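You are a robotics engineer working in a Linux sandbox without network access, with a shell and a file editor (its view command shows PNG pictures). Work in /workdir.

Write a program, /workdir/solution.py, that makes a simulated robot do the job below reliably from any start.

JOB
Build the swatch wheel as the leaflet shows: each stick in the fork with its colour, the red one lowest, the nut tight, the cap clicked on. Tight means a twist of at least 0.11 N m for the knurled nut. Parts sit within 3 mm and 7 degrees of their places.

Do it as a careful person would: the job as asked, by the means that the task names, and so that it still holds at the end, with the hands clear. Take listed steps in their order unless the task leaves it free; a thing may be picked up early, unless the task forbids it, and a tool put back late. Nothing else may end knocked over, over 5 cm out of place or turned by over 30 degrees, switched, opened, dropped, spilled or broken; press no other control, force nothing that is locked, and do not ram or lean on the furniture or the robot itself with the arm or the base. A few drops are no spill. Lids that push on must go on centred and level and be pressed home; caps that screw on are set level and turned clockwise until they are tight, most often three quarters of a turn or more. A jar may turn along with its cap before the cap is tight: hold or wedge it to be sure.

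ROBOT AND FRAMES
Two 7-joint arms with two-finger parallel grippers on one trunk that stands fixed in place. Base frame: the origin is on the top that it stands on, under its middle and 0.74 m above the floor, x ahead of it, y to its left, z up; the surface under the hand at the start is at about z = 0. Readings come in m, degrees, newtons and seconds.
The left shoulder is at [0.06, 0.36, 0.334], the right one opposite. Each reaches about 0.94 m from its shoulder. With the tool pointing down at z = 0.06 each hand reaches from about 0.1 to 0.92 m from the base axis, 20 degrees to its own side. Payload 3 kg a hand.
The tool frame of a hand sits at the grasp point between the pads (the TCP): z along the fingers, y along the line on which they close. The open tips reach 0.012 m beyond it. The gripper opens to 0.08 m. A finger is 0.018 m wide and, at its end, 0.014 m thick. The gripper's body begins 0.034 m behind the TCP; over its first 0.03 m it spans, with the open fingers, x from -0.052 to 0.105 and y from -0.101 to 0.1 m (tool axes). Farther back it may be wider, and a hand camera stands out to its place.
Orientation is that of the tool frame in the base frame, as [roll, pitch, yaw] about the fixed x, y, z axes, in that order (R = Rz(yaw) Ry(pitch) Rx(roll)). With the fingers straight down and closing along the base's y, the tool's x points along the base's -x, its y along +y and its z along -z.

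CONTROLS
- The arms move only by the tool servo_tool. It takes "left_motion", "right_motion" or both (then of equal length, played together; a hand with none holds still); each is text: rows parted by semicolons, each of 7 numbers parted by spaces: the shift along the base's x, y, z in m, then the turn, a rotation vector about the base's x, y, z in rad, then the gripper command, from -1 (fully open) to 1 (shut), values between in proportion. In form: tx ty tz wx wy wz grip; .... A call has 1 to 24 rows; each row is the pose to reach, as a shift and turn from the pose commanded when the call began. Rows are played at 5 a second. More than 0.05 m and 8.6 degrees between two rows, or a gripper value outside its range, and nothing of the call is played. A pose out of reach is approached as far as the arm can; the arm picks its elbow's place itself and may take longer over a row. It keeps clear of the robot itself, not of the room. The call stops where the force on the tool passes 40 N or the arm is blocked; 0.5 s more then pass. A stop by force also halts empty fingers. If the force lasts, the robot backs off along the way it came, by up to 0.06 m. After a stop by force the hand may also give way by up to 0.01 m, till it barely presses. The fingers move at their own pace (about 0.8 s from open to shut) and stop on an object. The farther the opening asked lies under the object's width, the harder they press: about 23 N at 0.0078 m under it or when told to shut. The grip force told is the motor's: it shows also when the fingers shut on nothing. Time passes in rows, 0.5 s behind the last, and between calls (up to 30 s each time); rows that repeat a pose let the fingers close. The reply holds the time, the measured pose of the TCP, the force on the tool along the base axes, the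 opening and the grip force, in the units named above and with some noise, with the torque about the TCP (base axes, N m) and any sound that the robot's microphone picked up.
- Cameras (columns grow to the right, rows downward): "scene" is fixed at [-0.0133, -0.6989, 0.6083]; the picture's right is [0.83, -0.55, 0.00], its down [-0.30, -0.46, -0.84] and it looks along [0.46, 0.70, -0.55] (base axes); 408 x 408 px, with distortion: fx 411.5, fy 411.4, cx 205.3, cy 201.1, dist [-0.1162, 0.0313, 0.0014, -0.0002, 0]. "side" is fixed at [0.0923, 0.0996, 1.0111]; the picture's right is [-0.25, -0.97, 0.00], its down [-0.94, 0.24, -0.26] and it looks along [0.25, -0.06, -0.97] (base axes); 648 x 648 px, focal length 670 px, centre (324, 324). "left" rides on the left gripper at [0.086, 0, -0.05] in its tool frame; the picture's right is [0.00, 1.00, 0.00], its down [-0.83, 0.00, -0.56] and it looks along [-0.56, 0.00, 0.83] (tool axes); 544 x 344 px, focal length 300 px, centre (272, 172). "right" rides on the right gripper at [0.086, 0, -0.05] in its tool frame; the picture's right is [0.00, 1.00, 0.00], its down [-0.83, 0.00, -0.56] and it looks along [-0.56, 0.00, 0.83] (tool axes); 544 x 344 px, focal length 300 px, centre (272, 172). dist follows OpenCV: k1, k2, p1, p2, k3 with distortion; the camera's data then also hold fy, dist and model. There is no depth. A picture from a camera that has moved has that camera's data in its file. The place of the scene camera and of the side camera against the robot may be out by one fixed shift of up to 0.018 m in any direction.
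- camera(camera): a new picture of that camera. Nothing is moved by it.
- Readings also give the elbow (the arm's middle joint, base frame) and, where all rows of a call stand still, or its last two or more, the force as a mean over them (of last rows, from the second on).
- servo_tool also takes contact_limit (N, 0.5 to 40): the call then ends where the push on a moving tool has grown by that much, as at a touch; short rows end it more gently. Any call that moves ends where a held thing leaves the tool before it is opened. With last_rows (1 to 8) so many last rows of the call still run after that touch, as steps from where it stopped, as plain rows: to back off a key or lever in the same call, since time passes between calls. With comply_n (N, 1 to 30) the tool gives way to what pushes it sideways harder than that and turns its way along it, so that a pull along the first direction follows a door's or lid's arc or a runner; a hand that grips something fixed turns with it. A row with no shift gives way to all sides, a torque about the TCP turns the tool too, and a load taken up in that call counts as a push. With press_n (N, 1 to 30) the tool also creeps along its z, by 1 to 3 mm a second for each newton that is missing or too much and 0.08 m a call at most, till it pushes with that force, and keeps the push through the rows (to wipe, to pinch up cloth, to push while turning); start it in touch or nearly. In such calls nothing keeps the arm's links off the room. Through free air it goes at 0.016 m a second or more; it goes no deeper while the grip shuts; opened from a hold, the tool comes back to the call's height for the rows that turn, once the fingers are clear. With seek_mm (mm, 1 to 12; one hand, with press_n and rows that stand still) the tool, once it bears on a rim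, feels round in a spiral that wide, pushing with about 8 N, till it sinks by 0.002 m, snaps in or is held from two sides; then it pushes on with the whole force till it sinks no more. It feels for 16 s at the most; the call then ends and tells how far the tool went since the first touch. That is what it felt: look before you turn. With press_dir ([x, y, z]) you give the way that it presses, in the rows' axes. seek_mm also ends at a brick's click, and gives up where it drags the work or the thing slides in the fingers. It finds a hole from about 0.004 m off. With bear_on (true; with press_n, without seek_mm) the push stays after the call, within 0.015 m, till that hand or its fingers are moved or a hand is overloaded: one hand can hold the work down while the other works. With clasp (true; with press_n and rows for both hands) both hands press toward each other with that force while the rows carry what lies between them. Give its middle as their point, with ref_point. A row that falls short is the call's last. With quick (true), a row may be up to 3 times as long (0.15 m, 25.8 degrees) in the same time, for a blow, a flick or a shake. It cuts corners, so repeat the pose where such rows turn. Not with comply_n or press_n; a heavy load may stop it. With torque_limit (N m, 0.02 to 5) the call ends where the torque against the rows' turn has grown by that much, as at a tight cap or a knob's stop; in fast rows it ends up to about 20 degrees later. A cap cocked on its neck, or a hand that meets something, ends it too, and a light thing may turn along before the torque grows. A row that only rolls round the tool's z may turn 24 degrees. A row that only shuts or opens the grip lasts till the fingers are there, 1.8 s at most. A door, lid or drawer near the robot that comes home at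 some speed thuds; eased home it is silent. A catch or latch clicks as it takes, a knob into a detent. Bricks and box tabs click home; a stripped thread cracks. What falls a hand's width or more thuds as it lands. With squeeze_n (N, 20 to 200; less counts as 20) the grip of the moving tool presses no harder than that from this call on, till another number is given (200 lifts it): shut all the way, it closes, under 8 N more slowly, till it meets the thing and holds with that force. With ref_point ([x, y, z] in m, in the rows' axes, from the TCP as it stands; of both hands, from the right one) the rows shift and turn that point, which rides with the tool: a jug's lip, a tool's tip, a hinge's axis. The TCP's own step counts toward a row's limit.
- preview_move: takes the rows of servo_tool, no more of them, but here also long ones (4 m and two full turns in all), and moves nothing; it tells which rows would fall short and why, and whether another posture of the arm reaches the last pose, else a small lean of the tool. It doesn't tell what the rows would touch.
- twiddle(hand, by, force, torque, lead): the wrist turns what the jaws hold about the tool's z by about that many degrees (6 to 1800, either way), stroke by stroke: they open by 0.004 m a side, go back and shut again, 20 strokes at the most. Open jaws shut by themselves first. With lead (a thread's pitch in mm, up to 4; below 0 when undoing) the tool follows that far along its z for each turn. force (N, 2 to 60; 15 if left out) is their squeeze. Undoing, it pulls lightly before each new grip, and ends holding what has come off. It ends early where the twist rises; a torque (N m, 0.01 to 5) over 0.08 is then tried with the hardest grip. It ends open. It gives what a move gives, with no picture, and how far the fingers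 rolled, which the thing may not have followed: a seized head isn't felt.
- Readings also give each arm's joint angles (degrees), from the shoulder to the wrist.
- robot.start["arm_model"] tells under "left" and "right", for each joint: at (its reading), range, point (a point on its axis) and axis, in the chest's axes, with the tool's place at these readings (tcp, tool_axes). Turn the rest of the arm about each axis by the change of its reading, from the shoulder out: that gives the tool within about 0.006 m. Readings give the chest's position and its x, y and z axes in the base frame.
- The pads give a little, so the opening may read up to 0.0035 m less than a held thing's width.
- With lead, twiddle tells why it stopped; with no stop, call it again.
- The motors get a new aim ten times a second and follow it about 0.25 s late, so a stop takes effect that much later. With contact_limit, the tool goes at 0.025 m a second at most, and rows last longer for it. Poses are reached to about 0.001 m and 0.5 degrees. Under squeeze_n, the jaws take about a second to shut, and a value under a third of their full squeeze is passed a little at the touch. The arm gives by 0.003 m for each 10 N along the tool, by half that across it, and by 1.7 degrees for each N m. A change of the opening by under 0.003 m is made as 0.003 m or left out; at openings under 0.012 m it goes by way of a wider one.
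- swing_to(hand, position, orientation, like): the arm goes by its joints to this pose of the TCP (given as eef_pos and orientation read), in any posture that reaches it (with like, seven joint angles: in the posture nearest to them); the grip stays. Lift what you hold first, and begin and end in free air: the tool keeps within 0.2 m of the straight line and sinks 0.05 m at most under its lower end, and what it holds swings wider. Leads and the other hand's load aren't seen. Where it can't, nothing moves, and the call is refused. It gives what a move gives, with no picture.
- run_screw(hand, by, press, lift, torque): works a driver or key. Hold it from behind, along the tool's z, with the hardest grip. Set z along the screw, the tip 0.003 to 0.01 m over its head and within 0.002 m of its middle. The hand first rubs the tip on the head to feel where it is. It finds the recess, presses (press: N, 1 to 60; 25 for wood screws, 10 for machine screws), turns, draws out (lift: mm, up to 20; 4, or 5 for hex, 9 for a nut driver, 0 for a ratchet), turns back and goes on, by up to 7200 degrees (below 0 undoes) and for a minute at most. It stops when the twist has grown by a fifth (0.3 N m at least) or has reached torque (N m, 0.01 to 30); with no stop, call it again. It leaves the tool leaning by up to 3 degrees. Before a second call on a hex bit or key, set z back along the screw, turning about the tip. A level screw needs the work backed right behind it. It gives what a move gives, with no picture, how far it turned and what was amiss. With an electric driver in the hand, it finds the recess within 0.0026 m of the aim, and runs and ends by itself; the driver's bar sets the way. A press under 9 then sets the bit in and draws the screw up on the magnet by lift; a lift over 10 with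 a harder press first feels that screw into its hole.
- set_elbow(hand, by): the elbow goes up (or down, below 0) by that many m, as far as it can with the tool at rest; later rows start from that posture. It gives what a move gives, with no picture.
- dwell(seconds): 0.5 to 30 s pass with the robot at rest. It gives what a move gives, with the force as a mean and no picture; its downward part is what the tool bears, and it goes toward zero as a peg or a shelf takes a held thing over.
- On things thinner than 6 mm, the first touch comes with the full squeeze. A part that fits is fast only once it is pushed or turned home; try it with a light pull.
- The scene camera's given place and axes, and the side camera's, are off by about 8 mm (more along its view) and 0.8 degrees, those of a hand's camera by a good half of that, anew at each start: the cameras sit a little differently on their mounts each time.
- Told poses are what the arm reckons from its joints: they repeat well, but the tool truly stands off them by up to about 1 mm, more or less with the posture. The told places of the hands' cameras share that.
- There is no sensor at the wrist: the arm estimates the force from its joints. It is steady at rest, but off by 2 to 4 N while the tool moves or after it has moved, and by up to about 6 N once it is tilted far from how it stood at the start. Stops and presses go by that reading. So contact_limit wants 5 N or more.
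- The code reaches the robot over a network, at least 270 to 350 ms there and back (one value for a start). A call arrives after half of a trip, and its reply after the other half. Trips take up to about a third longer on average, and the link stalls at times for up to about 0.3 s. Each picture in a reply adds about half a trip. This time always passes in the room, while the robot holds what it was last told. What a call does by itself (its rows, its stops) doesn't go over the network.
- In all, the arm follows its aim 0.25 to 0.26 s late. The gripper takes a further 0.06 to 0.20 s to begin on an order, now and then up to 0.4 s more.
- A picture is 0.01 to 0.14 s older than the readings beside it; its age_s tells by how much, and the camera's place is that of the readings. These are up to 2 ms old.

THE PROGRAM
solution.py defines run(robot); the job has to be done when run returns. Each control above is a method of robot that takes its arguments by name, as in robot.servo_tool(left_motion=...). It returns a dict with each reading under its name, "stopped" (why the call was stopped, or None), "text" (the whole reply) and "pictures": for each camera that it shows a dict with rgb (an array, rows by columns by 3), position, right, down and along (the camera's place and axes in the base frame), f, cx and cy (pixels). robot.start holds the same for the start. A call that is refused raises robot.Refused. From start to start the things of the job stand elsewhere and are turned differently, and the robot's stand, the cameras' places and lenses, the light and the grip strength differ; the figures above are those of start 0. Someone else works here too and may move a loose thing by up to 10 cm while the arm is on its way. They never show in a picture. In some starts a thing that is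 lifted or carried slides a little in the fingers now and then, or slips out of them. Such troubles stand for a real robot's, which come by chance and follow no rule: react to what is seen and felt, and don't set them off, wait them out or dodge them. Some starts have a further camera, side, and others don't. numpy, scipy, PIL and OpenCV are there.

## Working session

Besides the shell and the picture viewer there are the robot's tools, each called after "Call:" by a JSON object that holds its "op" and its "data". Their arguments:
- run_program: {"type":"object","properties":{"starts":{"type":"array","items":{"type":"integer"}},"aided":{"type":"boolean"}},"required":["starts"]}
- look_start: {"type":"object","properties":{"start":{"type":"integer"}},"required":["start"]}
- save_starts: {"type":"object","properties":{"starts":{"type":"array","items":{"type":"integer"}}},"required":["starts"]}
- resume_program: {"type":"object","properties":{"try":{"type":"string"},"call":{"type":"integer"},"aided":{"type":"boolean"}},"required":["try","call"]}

Start 0 reads:
time: 0.0
left_eef_pos: [0.4413, 0.3662, 0.33]
left_orientation: [180.0, 0.1, 179.9]
left_contact_force: [0.0, 0.0, 0.0]
left_ft_torque: [0.0, 0.0, 0.0]
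left_gripper_width: 0.0799
left_gripper_force: 0.1
left_joint angles: [-1.7, -29.4, 0.7, 148.2, 0.4, 61.1, -1.3]
left_elbow: [-0.023, 0.3569, 0.6499]
right_eef_pos: [0.485, 0.0037, 0.3145]
right_orientation: [-180.0, 0.0, 180.0]
right_contact_force: [0.0, 0.0, 0.0]
right_ft_torque: [0.0, 0.0, 0.0]
right_gripper_width: 0.0799
right_gripper_force: 0.0
right_joint angles: [35.8, 3.0, 4.8, 117.5, -0.3, 59.5, 40.8]
right_elbow: [0.1362, -0.297, 0.6448]
chest position: [-0.0, -0.0001, 0.334]
chest axes: [[1.0, 0.0, 0.0], [0.0, 1.0, 0.0], [0.0, 0.0, 1.0]]
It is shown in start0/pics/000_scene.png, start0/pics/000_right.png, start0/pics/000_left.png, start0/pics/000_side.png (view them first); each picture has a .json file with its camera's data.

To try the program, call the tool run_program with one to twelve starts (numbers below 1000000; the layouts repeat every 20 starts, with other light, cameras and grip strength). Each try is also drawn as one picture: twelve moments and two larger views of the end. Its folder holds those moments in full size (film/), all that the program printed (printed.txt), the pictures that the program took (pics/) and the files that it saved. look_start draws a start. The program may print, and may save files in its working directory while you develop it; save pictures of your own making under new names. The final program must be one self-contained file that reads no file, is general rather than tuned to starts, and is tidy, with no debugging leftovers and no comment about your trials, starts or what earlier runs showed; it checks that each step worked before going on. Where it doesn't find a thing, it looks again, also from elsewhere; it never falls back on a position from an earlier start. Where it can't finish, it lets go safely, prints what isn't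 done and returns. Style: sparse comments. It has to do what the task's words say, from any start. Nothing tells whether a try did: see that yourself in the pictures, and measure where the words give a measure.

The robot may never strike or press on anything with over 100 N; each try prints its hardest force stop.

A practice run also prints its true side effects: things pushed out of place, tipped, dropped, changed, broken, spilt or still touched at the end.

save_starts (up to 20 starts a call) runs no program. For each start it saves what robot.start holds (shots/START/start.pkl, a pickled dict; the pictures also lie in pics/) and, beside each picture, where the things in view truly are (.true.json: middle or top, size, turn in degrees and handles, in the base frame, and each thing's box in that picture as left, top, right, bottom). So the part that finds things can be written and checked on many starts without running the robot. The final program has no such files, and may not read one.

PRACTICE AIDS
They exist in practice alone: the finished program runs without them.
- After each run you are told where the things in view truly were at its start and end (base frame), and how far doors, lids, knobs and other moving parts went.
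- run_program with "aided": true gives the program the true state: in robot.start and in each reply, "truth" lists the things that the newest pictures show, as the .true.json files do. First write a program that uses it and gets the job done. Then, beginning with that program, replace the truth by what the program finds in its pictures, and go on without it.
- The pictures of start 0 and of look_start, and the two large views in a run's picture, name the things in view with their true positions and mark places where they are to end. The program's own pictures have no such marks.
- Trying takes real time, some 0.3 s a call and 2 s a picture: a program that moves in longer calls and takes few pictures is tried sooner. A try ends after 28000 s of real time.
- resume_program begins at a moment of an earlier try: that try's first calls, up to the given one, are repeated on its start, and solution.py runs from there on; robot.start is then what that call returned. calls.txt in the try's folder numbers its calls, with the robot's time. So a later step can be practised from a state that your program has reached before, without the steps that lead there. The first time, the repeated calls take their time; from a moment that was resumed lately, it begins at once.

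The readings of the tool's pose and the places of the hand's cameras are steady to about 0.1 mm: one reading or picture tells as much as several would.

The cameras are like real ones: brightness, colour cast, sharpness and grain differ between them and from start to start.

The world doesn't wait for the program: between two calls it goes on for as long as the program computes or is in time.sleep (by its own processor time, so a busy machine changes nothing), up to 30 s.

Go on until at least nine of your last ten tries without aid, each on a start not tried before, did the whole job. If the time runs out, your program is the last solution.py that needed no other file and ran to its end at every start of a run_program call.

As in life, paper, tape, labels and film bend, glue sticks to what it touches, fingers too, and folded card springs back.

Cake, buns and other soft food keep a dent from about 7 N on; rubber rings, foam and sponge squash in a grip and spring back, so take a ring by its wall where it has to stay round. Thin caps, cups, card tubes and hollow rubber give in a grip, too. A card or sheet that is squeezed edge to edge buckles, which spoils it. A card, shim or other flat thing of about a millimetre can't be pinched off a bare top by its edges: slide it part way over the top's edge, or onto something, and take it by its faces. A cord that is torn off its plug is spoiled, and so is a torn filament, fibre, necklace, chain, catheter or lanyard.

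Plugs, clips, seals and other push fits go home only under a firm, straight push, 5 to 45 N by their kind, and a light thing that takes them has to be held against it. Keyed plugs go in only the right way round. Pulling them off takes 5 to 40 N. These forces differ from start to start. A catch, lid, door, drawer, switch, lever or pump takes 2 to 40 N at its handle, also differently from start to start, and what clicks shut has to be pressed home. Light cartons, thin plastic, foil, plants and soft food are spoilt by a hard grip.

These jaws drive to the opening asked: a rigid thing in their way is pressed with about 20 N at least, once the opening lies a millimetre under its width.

```bash
cd /workdir; ls -laR . | head -50; cat start0/pics/*.json; nproc; free -g; python3 -V
```

```text
.:
total 16
drwxr-xr-x  4 agent agent 4096 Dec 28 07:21 .
drwxr-xr-x 22 root  root  4096 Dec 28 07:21 ..
drwxr-xr-x  2 agent agent 4096 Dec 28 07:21 pics
drwxr-xr-x  3 agent agent 4096 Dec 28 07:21 start0

./pics:
total 8
drwxr-xr-x 2 agent agent 4096 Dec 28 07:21 .
drwxr-xr-x 4 agent agent 4096 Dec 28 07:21 ..

./start0:
total 12
drwxr-xr-x 3 agent agent 4096 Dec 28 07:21 .
drwxr-xr-x 4 agent agent 4096 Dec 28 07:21 ..
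drwxr-xr-x 2 agent agent 4096 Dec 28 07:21 pics

./start0/pics:
total 1336
drwxr-xr-x 2 agent agent   4096 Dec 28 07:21 .
drwxr-xr-x 3 agent agent   4096 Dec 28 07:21 ..
-rw-r--r-- 1 agent agent    195 Jan  1  1970 000_left.json
-rw-r--r-- 1 agent agent 254208 Jan  1  1970 000_left.png
-rw-r--r-- 1 agent agent    192 Jan  1  1970 000_right.json
-rw-r--r-- 1 agent agent 270954 Jan  1  1970 000_right.png
-rw-r--r-- 1 agent agent    278 Jan  1  1970 000_scene.json
-rw-r--r-- 1 agent agent 256568 Jan  1  1970 000_scene.png
-rw-r--r-- 1 agent agent    198 Jan  1  1970 000_side.json
-rw-r--r-- 1 agent agent 552060 Jan  1  1970 000_side.png
{"position": [0.3552, 0.3666, 0.38], "right": [0.0019, 1.0, -0.0003], "down": [0.8268, -0.0013, 0.5625], "along": [0.5625, -0.0013, -0.8268], "f": 300.0, "cx": 272.0, "cy": 172.0, "age_s": 0.026}{"position": [0.4002, 0.004, 0.365], "right": [0.0002, 1.0, -0.0003], "down": [0.8272, -0.0, 0.5619], "along": [0.5619, -0.0004, -0.8272], "f": 300.0, "cx": 272.0, "cy": 172.0, "age_s": 0.037}{"position": [-0.0133, -0.6989, 0.6083], "right": [0.8323, -0.5544, 0.0], "down": [-0.3043, -0.4569, -0.8358], "along": [0.4634, 0.6956, -0.549], "f": 411.5, "cx": 205.3, "cy": 201.1, "fy": 411.4, "dist": [-0.1162, 0.0313, 0.0014, -0.0002, 0], "model": "radial", "age_s": 0.027}{"position": [0.0923, 0.0996, 1.0111], "right": [-0.2496, -0.9684, 0.0], "down": [-0.9359, 0.2412, -0.2568], "along": [0.2487, -0.0641, -0.9665], "f": 669.9, "cx": 324.0, "cy": 324.0, "age_s": 0.03}2
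               total        used        free      shared  buff/cache   available
Mem:               3           0           3           0           0           3
Swap:              0           0           0
Python 3.13.15
```

View /workdir/start0/pics/000_scene.png

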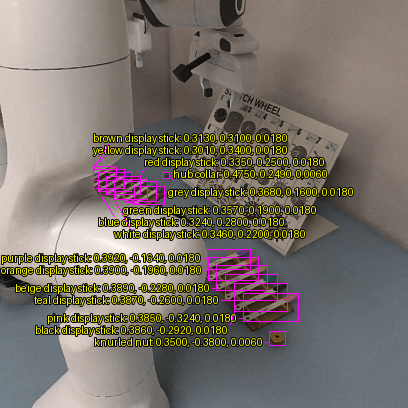

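View /workdir/start0/pics/000_right.png

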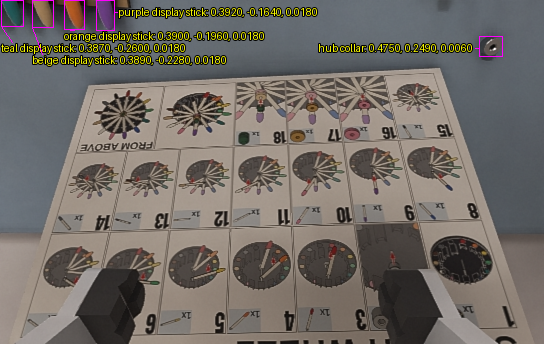

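View /workdir/start0/pics/000_left.png

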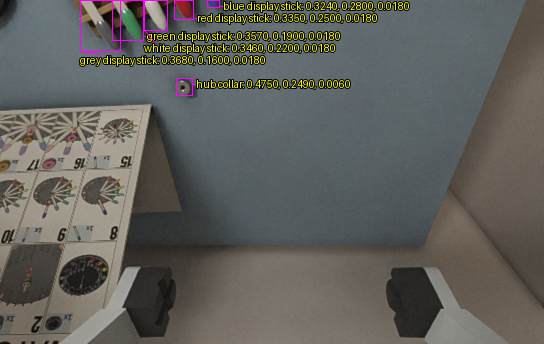

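View /workdir/start0/pics/000_side.png

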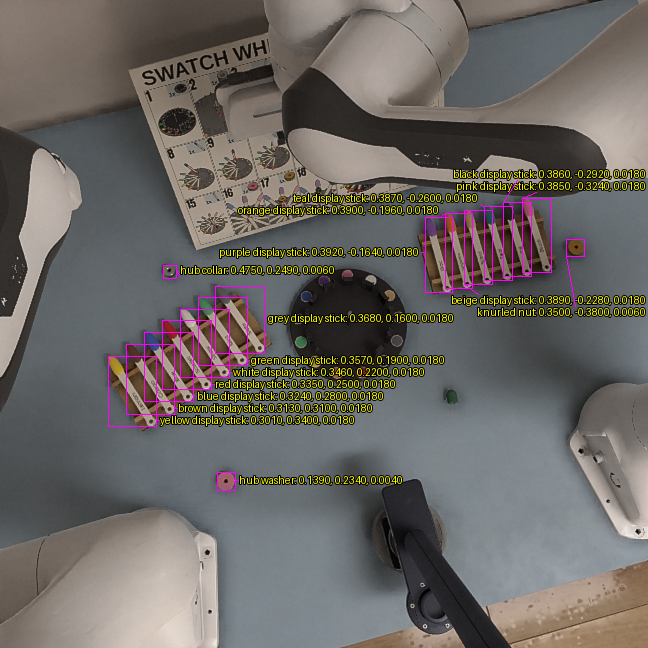

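Call:
{"op": "save_starts", "data": {"starts": [0,1,2,3,4,5,6,7,8,9,10,11,12,13,14,15,16,17,18,19]}}

```text
shots/0: start.pkl, pics/000_scene.true.json, pics/000_right.true.json, pics/000_left.true.json, pics/000_side.true.json
shots/1: start.pkl, pics/000_scene.true.json, pics/000_right.true.json, pics/000_left.true.json, pics/000_side.true.json
shots/2: start.pkl, pics/000_scene.true.json, pics/000_right.true.json, pics/000_left.true.json, pics/000_side.true.json
shots/3: start.pkl, pics/000_scene.true.json, pics/000_right.true.json, pics/000_left.true.json, pics/000_side.true.json
shots/4: start.pkl, pics/000_scene.true.json, pics/000_right.true.json, pics/000_left.true.json, pics/000_side.true.json
shots/5: start.pkl, pics/000_scene.true.json, pics/000_right.true.json, pics/000_left.true.json, pics/000_side.true.json
shots/6: start.pkl, pics/000_scene.true.json, pics/000_right.true.json, pics/000_left.true.json, pics/000_side.true.json
shots/7: start.pkl, pics/000_scene.true.json, pics/000_right.true.json, pics/000_left.true.json, pics/000_side.true.json
shots/8: start.pkl, pics/000_scene.true.json, pics/000_right.true.json, pics/000_left.true.json, pics/000_side.true.json
shots/9: start.pkl, pics/000_scene.true.json, pics/000_right.true.json, pics/000_left.true.json, pics/000_side.true.json
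shots/10: start.pkl, pics/000_scene.true.json, pics/000_right.true.json, pics/000_left.true.json, pics/000_side.true.json
shots/11: start.pkl, pics/000_scene.true.json, pics/000_right.true.json, pics/000_left.true.json, pics/000_side.true.json
shots/12: start.pkl, pics/000_scene.true.json, pics/000_right.true.json, pics/000_left.true.json, pics/000_side.true.json
shots/13: start.pkl, pics/000_scene.true.json, pics/000_right.true.json, pics/000_left.true.json, pics/000_side.true.json
shots/14: start.pkl, pics/000_scene.true.json, pics/000_right.true.json, pics/000_left.true.json, pics/000_side.true.json
shots/15: start.pkl, pics/000_scene.true.json, pics/000_right.true.json, pics/000_left.true.json, pics/000_side.true.json
shots/16: start.pkl, pics/000_scene.true.json, pics/000_right.true.json, pics/000_left.true.json, pics/000_side.true.json
shots/17: start.pkl, pics/000_scene.true.json, pics/000_right.true.json, pics/000_left.true.json, pics/000_side.true.json
shots/18: start.pkl, pics/000_scene.true.json, pics/000_right.true.json, pics/000_left.true.json, pics/000_side.true.json
shots/19: start.pkl, pics/000_scene.true.json, pics/000_right.true.json, pics/000_left.true.json, pics/000_side.true.json
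```

Call:
{"op": "look_start", "data": {"start": 1}}

```text
time: 0.0
left_eef_pos: [0.4999, 0.1768, 0.3365]
left_orientation: [-180.0, 0.0, -179.9]
left_contact_force: [0.0, 0.0, 0.0]
left_ft_torque: [0.0, 0.0, 0.0]
left_gripper_width: 0.08
left_gripper_force: 0.0
left_joint angles: [15.3, -12.4, 6.9, 131.7, 1.7, 60.6, 21.3]
left_elbow: [0.0689, 0.3471, 0.6598]
right_eef_pos: [0.5535, -0.2455, 0.3068]
right_orientation: [180.0, 0.0, 180.0]
right_contact_force: [0.0, 0.0, 0.0]
right_ft_torque: [0.0, 0.0, 0.0]
right_gripper_width: 0.08
right_gripper_force: 0.0
right_joint angles: [7.3, -5.4, 5.7, 128.8, 0.6, 56.6, 12.5]
right_elbow: [0.1108, -0.3449, 0.656]
chest position: [0.0001, 0.0001, 0.334]
chest axes: [[1.0, 0.0004, 0.0], [-0.0004, 1.0, 0.0], [0.0, 0.0, 1.0]]
pictures: runs/002_start1/pics/000_scene.png, runs/002_start1/pics/000_right.png, runs/002_start1/pics/000_left.png, runs/002_start1/pics/000_side.png
```

```bash
cd /workdir; ls -la shots/0 shots/0/pics; cat shots/0/pics/000_side.true.json; echo; python3 -c "
import pickle
d=pickle.load(open('shots/0/start.pkl','rb'))
for k,v in d.items():
    if k!='pictures': print(k, v)
for k,v in d['pictures'].items():
    print(k, {a:(b if a!='rgb' else b.shape) for a,b in v.items()})
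"; pip list 2>/dev/null
```

```text
shots/0:
total 2832
drwxr-xr-x  3 agent agent    4096 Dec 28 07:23 .
drwxr-xr-x 22 agent agent    4096 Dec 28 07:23 ..
drwxr-xr-x  2 agent agent    4096 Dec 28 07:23 pics
-rw-r--r--  1 agent agent 2887082 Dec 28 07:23 start.pkl

shots/0/pics:
total 1328
drwxr-xr-x 2 agent agent   4096 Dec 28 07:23 .
drwxr-xr-x 3 agent agent   4096 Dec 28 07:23 ..
-rw-r--r-- 1 agent agent    195 Jan  1  1970 000_left.json
-rw-r--r-- 1 agent agent 255153 Jan  1  1970 000_left.png
-rw-r--r-- 1 agent agent   2561 Jan  1  1970 000_left.true.json
-rw-r--r-- 1 agent agent    192 Jan  1  1970 000_right.json
-rw-r--r-- 1 agent agent 263826 Jan  1  1970 000_right.png
-rw-r--r-- 1 agent agent   2529 Jan  1  1970 000_right.true.json
-rw-r--r-- 1 agent agent    278 Jan  1  1970 000_scene.json
-rw-r--r-- 1 agent agent 243899 Jan  1  1970 000_scene.png
-rw-r--r-- 1 agent agent   2838 Jan  1  1970 000_scene.true.json
-rw-r--r-- 1 agent agent    198 Jan  1  1970 000_side.json
-rw-r--r-- 1 agent agent 545238 Jan  1  1970 000_side.png
-rw-r--r-- 1 agent agent   2870 Jan  1  1970 000_side.true.json
{"time_s": 0.0, "things": [{"name": "hub collar", "centre": [0.475, 0.249, 0.006], "size": [0.019, 0.019, 0.012], "yaw": -8.0, "tilt": 0, "foot_top_z": [0.0, 0.012], "box": [163, 265, 176, 278]}, {"name": "red display stick", "centre": [0.335, 0.25, 0.018], "size": [0.126, 0.015, 0.005], "yaw": 20.0, "tilt": 0, "foot_top_z": [0.016, 0.021], "box": [162, 320, 211, 389]}, {"name": "orange display stick", "centre": [0.39, -0.196, 0.018], "size": [0.126, 0.015, 0.005], "yaw": -2.0, "tilt": 0, "foot_top_z": [0.016, 0.021], "box": [445, 213, 472, 288]}, {"name": "yellow display stick", "centre": [0.301, 0.34, 0.018], "size": [0.126, 0.015, 0.005], "yaw": 20.0, "tilt": 0, "foot_top_z":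 [0.016, 0.021], "box": [108, 356, 156, 426]}, {"name": "green display stick", "centre": [0.357, 0.19, 0.018], "size": [0.126, 0.015, 0.005], "yaw": 20.0, "tilt": 0, "foot_top_z": [0.016, 0.021], "box": [198, 297, 247, 365]}, {"name": "teal display stick", "centre": [0.387, -0.26, 0.018], "size": [0.126, 0.015, 0.005], "yaw": -2.0, "tilt": 0, "foot_top_z": [0.016, 0.021], "box": [484, 206, 512, 280]}, {"name": "blue display stick", "centre": [0.324, 0.28, 0.018], "size": [0.126, 0.015, 0.005], "yaw": 20.0, "tilt": 0, "foot_top_z": [0.016, 0.021], "box": [144, 332, 193, 401]}, {"name": "purple display stick", "centre": [0.392, -0.164, 0.018], "size": [0.126, 0.015, 0.005], "yaw": -2.0, "tilt": 0, "foot_top_z": [0.016, 0.021], "box": [425, 217, 452, 292]}, {"name": "pink display stick", "centre": [0.385, -0.324, 0.018], "size": [0.126, 0.015, 0.005], "yaw": -2.0, "tilt": 0, "foot_top_z": [0.016, 0.021], "box": [522, 198, 551, 272]}, {"name": "white display stick", "centre": [0.346, 0.22, 0.018], "size": [0.126, 0.015, 0.005], "yaw": 20.0, "tilt": 0, "foot_top_z": [0.016, 0.021], "box": [180, 309, 229, 377]}, {"name": "beige display stick", "centre": [0.389, -0.228, 0.018], "size": [0.126, 0.015, 0.005], "yaw": -2.0, "tilt": 0, "foot_top_z": [0.016, 0.021], "box": [464, 210, 492, 284]}, {"name": "brown display stick", "centre": [0.313, 0.31, 0.018], "size": [0.126, 0.015, 0.005], "yaw": 20.0, "tilt": 0, "foot_top_z": [0.016, 0.021], "box": [126, 344, 174, 414]}, {"name": "grey display stick", "centre": [0.368, 0.16, 0.018], "size": [0.126, 0.015, 0.005], "yaw": 20.0, "tilt": 0, "foot_top_z": [0.016, 0.021], "box": [215, 286, 264, 353]}, {"name": "black display stick", "centre": [0.386, -0.292, 0.018], "size": [0.126, 0.015, 0.005], "yaw": -2.0, "tilt": 0, "foot_top_z": [0.016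, 0.021], "box": [503, 202, 531, 276]}, {"name": "hub washer", "centre": [0.139, 0.234, 0.004], "size": [0.027, 0.027, 0.008], "yaw": 62.0, "tilt": 0, "foot_top_z": [0.0, 0.008], "box": [217, 472, 235, 490]}, {"name": "knurled nut", "centre": [0.35, -0.38, 0.006], "size": [0.026, 0.026, 0.012], "yaw": -147.0, "tilt": 0, "foot_top_z": [0.0, 0.012], "box": [566, 239, 584, 256]}]}
stopped None
text time: 0.0
left_eef_pos: [0.4413, 0.3662, 0.33]
left_orientation: [180.0, 0.1, 179.9]
left_contact_force: [0.0, 0.0, 0.0]
left_ft_torque: [0.0, 0.0, 0.0]
left_gripper_width: 0.0799
left_gripper_force: 0.1
left_joint angles: [-1.7, -29.4, 0.7, 148.2, 0.4, 61.1, -1.3]
left_elbow: [-0.023, 0.3569, 0.6499]
right_eef_pos: [0.485, 0.0037, 0.3145]
right_orientation: [-180.0, 0.0, 180.0]
right_contact_force: [0.0, 0.0, 0.0]
right_ft_torque: [0.0, 0.0, 0.0]
right_gripper_width: 0.0799
right_gripper_force: 0.0
right_joint angles: [35.8, 3.0, 4.8, 117.5, -0.3, 59.5, 40.8]
right_elbow: [0.1362, -0.297, 0.6448]
chest position: [-0.0, -0.0001, 0.334]
chest axes: [[1.0, 0.0, 0.0], [0.0, 1.0, 0.0], [0.0, 0.0, 1.0]]
time 0.0
left_eef_pos [0.4413, 0.3662, 0.33]
left_orientation [180.0, 0.1, 179.9]
left_contact_force [0.0, 0.0, 0.0]
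left_ft_torque [0.0, 0.0, 0.0]
left_gripper_width 0.0799
left_gripper_force 0.1
left_joint angles [-1.7, -29.4, 0.7, 148.2, 0.4, 61.1, -1.3]
left_elbow [-0.023, 0.3569, 0.6499]
right_eef_pos [0.485, 0.0037, 0.3145]
right_orientation [-180.0, 0.0, 180.0]
right_contact_force [0.0, 0.0, 0.0]
right_ft_torque [0.0, 0.0, 0.0]
right_gripper_width 0.0799
right_gripper_force 0.0
right_joint angles [35.8, 3.0, 4.8, 117.5, -0.3, 59.5, 40.8]
right_elbow [0.1362, -0.297, 0.6448]
chest position [-0.0, -0.0001, 0.334]
chest axes [[1.0, 0.0, 0.0], [0.0, 1.0, 0.0], [0.0, 0.0, 1.0]]
arm_model {'left': {'at': [-1.66, -29.36, 0.7, 148.22, 0.38, 61.07, -1.32], 'range': [[-164.0, 164.0], [-99.0, 99.0], [-164.0, 164.0], [6.0, 174.0], [-164.0, 164.0], [-33.0, 179.0], [-209.0, 119.0]], 'point': [[0.06, 0.36, 0.0], [0.06, 0.36, 0.0], [-0.0949, 0.3555, 0.2755], [-0.023, 0.3566, 0.3159], [0.3531, 0.3642, 0.2028], [0.3531, 0.3642, 0.2028], [0.4412, 0.3661, 0.0959]], 'axis': [[0.0, 0.0, -1.0], [-0.029, 0.9996, 0.0], [0.4901, 0.0142, -0.8716], [-0.0184, 0.9998, 0.006], [-0.8755, -0.019, 0.4828], [-0.0216, 0.9998, 0.0001], [-0.0011, -0.0002, 1.0]], 'slides': [False, False, False, False, False, False, False], 'tcp': [0.4413, 0.3661, -0.0041], 'tool_axes': [[-1.0, 0.0015, -0.0011], [0.0015, 1.0, 0.0002], [0.0011, 0.0002, -1.0]]}, 'right': {'at': [35.83, 2.98, 4.78, 117.51, -0.31, 59.52, 40.76], 'range': [[-164.0, 164.0], [-99.0, 99.0], [-164.0, 164.0], [6.0, 174.0], [-164.0, 164.0], [-33.0, 179.0], [-209.0, 119.0]], 'point': [[0.06, -0.36, 0.0], [0.06, -0.36, 0.0], [0.0733, -0.3504, 0.3156], [0.1359, -0.2967, 0.3113], [0.4185, -0.0537, 0.1877], [0.4185, -0.0537, 0.1877], [0.4852, 0.0037, 0.0807]], 'axis': [[0.0, 0.0, 1.0], [-0.5854, 0.8107, 0.0], [0.0421, 0.0304, 0.9986], [-0.6508, 0.7592, 0.0043], [0.6529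, 0.5626, -0.5072], [-0.6529, 0.7575, -0.0003], [0.0002, -0.0001, -1.0]], 'slides': [False, False, False, False, False, False, False], 'tcp': [0.4852, 0.0037, -0.0193], 'tool_axes': [[-1.0, -0.0001, -0.0002], [-0.0001, 1.0, -0.0001], [0.0002, -0.0001, -1.0]]}}
scene {'position': array([-0.0133, -0.6989,  0.6083]), 'right': array([ 0.8323, -0.5544,  0.    ]), 'down': array([-0.3043, -0.4569, -0.8358]), 'along': array([ 0.4634,  0.6956, -0.549 ]), 'f': 411.5, 'cx': 205.3, 'cy': 201.1, 'fy': 411.4, 'dist': array([-0.1162,  0.0313,  0.0014, -0.0002,  0.    ]), 'model': 'radial', 'age_s': 0.027, 'rgb': (408, 408, 3)}
right {'position': array([0.4002, 0.004 , 0.365 ]), 'right': array([ 2.e-04,  1.e+00, -3.e-04]), 'down': array([ 0.8272, -0.    ,  0.5619]), 'along': array([ 5.619e-01, -4.000e-04, -8.272e-01]), 'f': 300.0, 'cx': 272.0, 'cy': 172.0, 'age_s': 0.037, 'rgb': (344, 544, 3)}
left {'position': array([0.3552, 0.3666, 0.38  ]), 'right': array([ 1.9e-03,  1.0e+00, -3.0e-04]), 'down': array([ 0.8268, -0.0013,  0.5625]), 'along': array([ 0.5625, -0.0013, -0.8268]), 'f': 300.0, 'cx': 272.0, 'cy': 172.0, 'age_s': 0.026, 'rgb': (344, 544, 3)}
side {'position': array([0.0923, 0.0996, 1.0111]), 'right': array([-0.2496, -0.9684,  0.    ]), 'down': array([-0.9359,  0.2412, -0.2568]), 'along': array([ 0.2487, -0.0641, -0.9665]), 'f': 669.9, 'cx': 324.0, 'cy': 324.0, 'age_s': 0.03, 'rgb': (648, 648, 3)}
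```

View /workdir/runs/002_start1/pics/000_side.png

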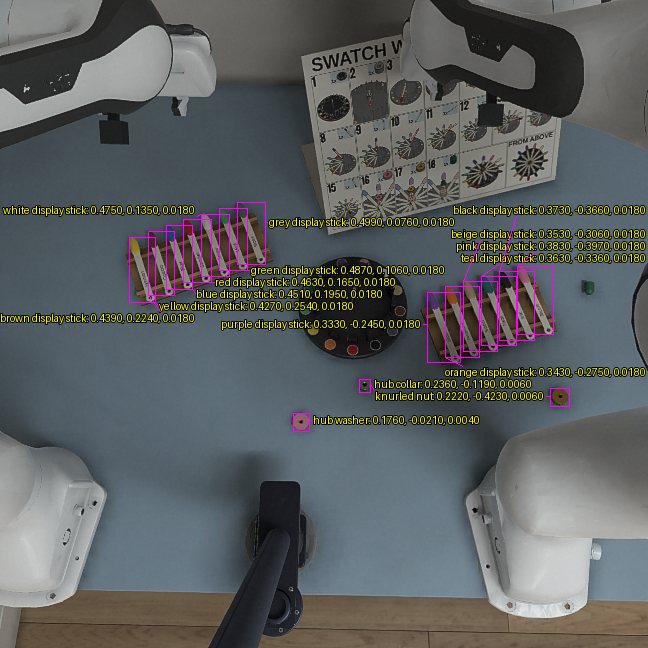

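```bash
cd /workdir; mkdir -p dev view; cat > dev/mont.py <<'E'
import sys, cv2, numpy as np
def mont(files, cols, size=None, out='/workdir/view/m.png', labels=None):
    ims=[]
    for i,f in enumerate(files):
        im=cv2.imread(f) if isinstance(f,str) else f
        if size: im=cv2.resize(im,size,interpolation=cv2.INTER_AREA if size[0]<im.shape[1] else cv2.INTER_CUBIC)
        im=im.copy()
        if labels: cv2.putText(im,str(labels[i]),(4,16),0,0.55,(0,255,255),1,cv2.LINE_AA)
        ims.append(im)
    while len(ims)%cols: ims.append(np.zeros_like(ims[0]))
    cv2.imwrite(out,np.vstack([np.hstack(ims[i:i+cols]) for i in range(0,len(ims),cols)]))
E
python3 -c "
import sys; sys.path.insert(0,'dev')
from mont import *
mont([f'shots/{i}/pics/000_side.png' for i in range(0,9)],3,(540,540),'view/a.png',list(range(9)))
mont([f'shots/{i}/pics/000_side.png' for i in range(9,20)],4,(460,460),'view/b.png',list(range(9,20)))
"; python3 -c "import numpy, scipy, cv2, PIL; print(numpy.__version__, scipy.__version__, cv2.__version__)"
```

```text
2.3.5 1.16.1 4.12.0
```

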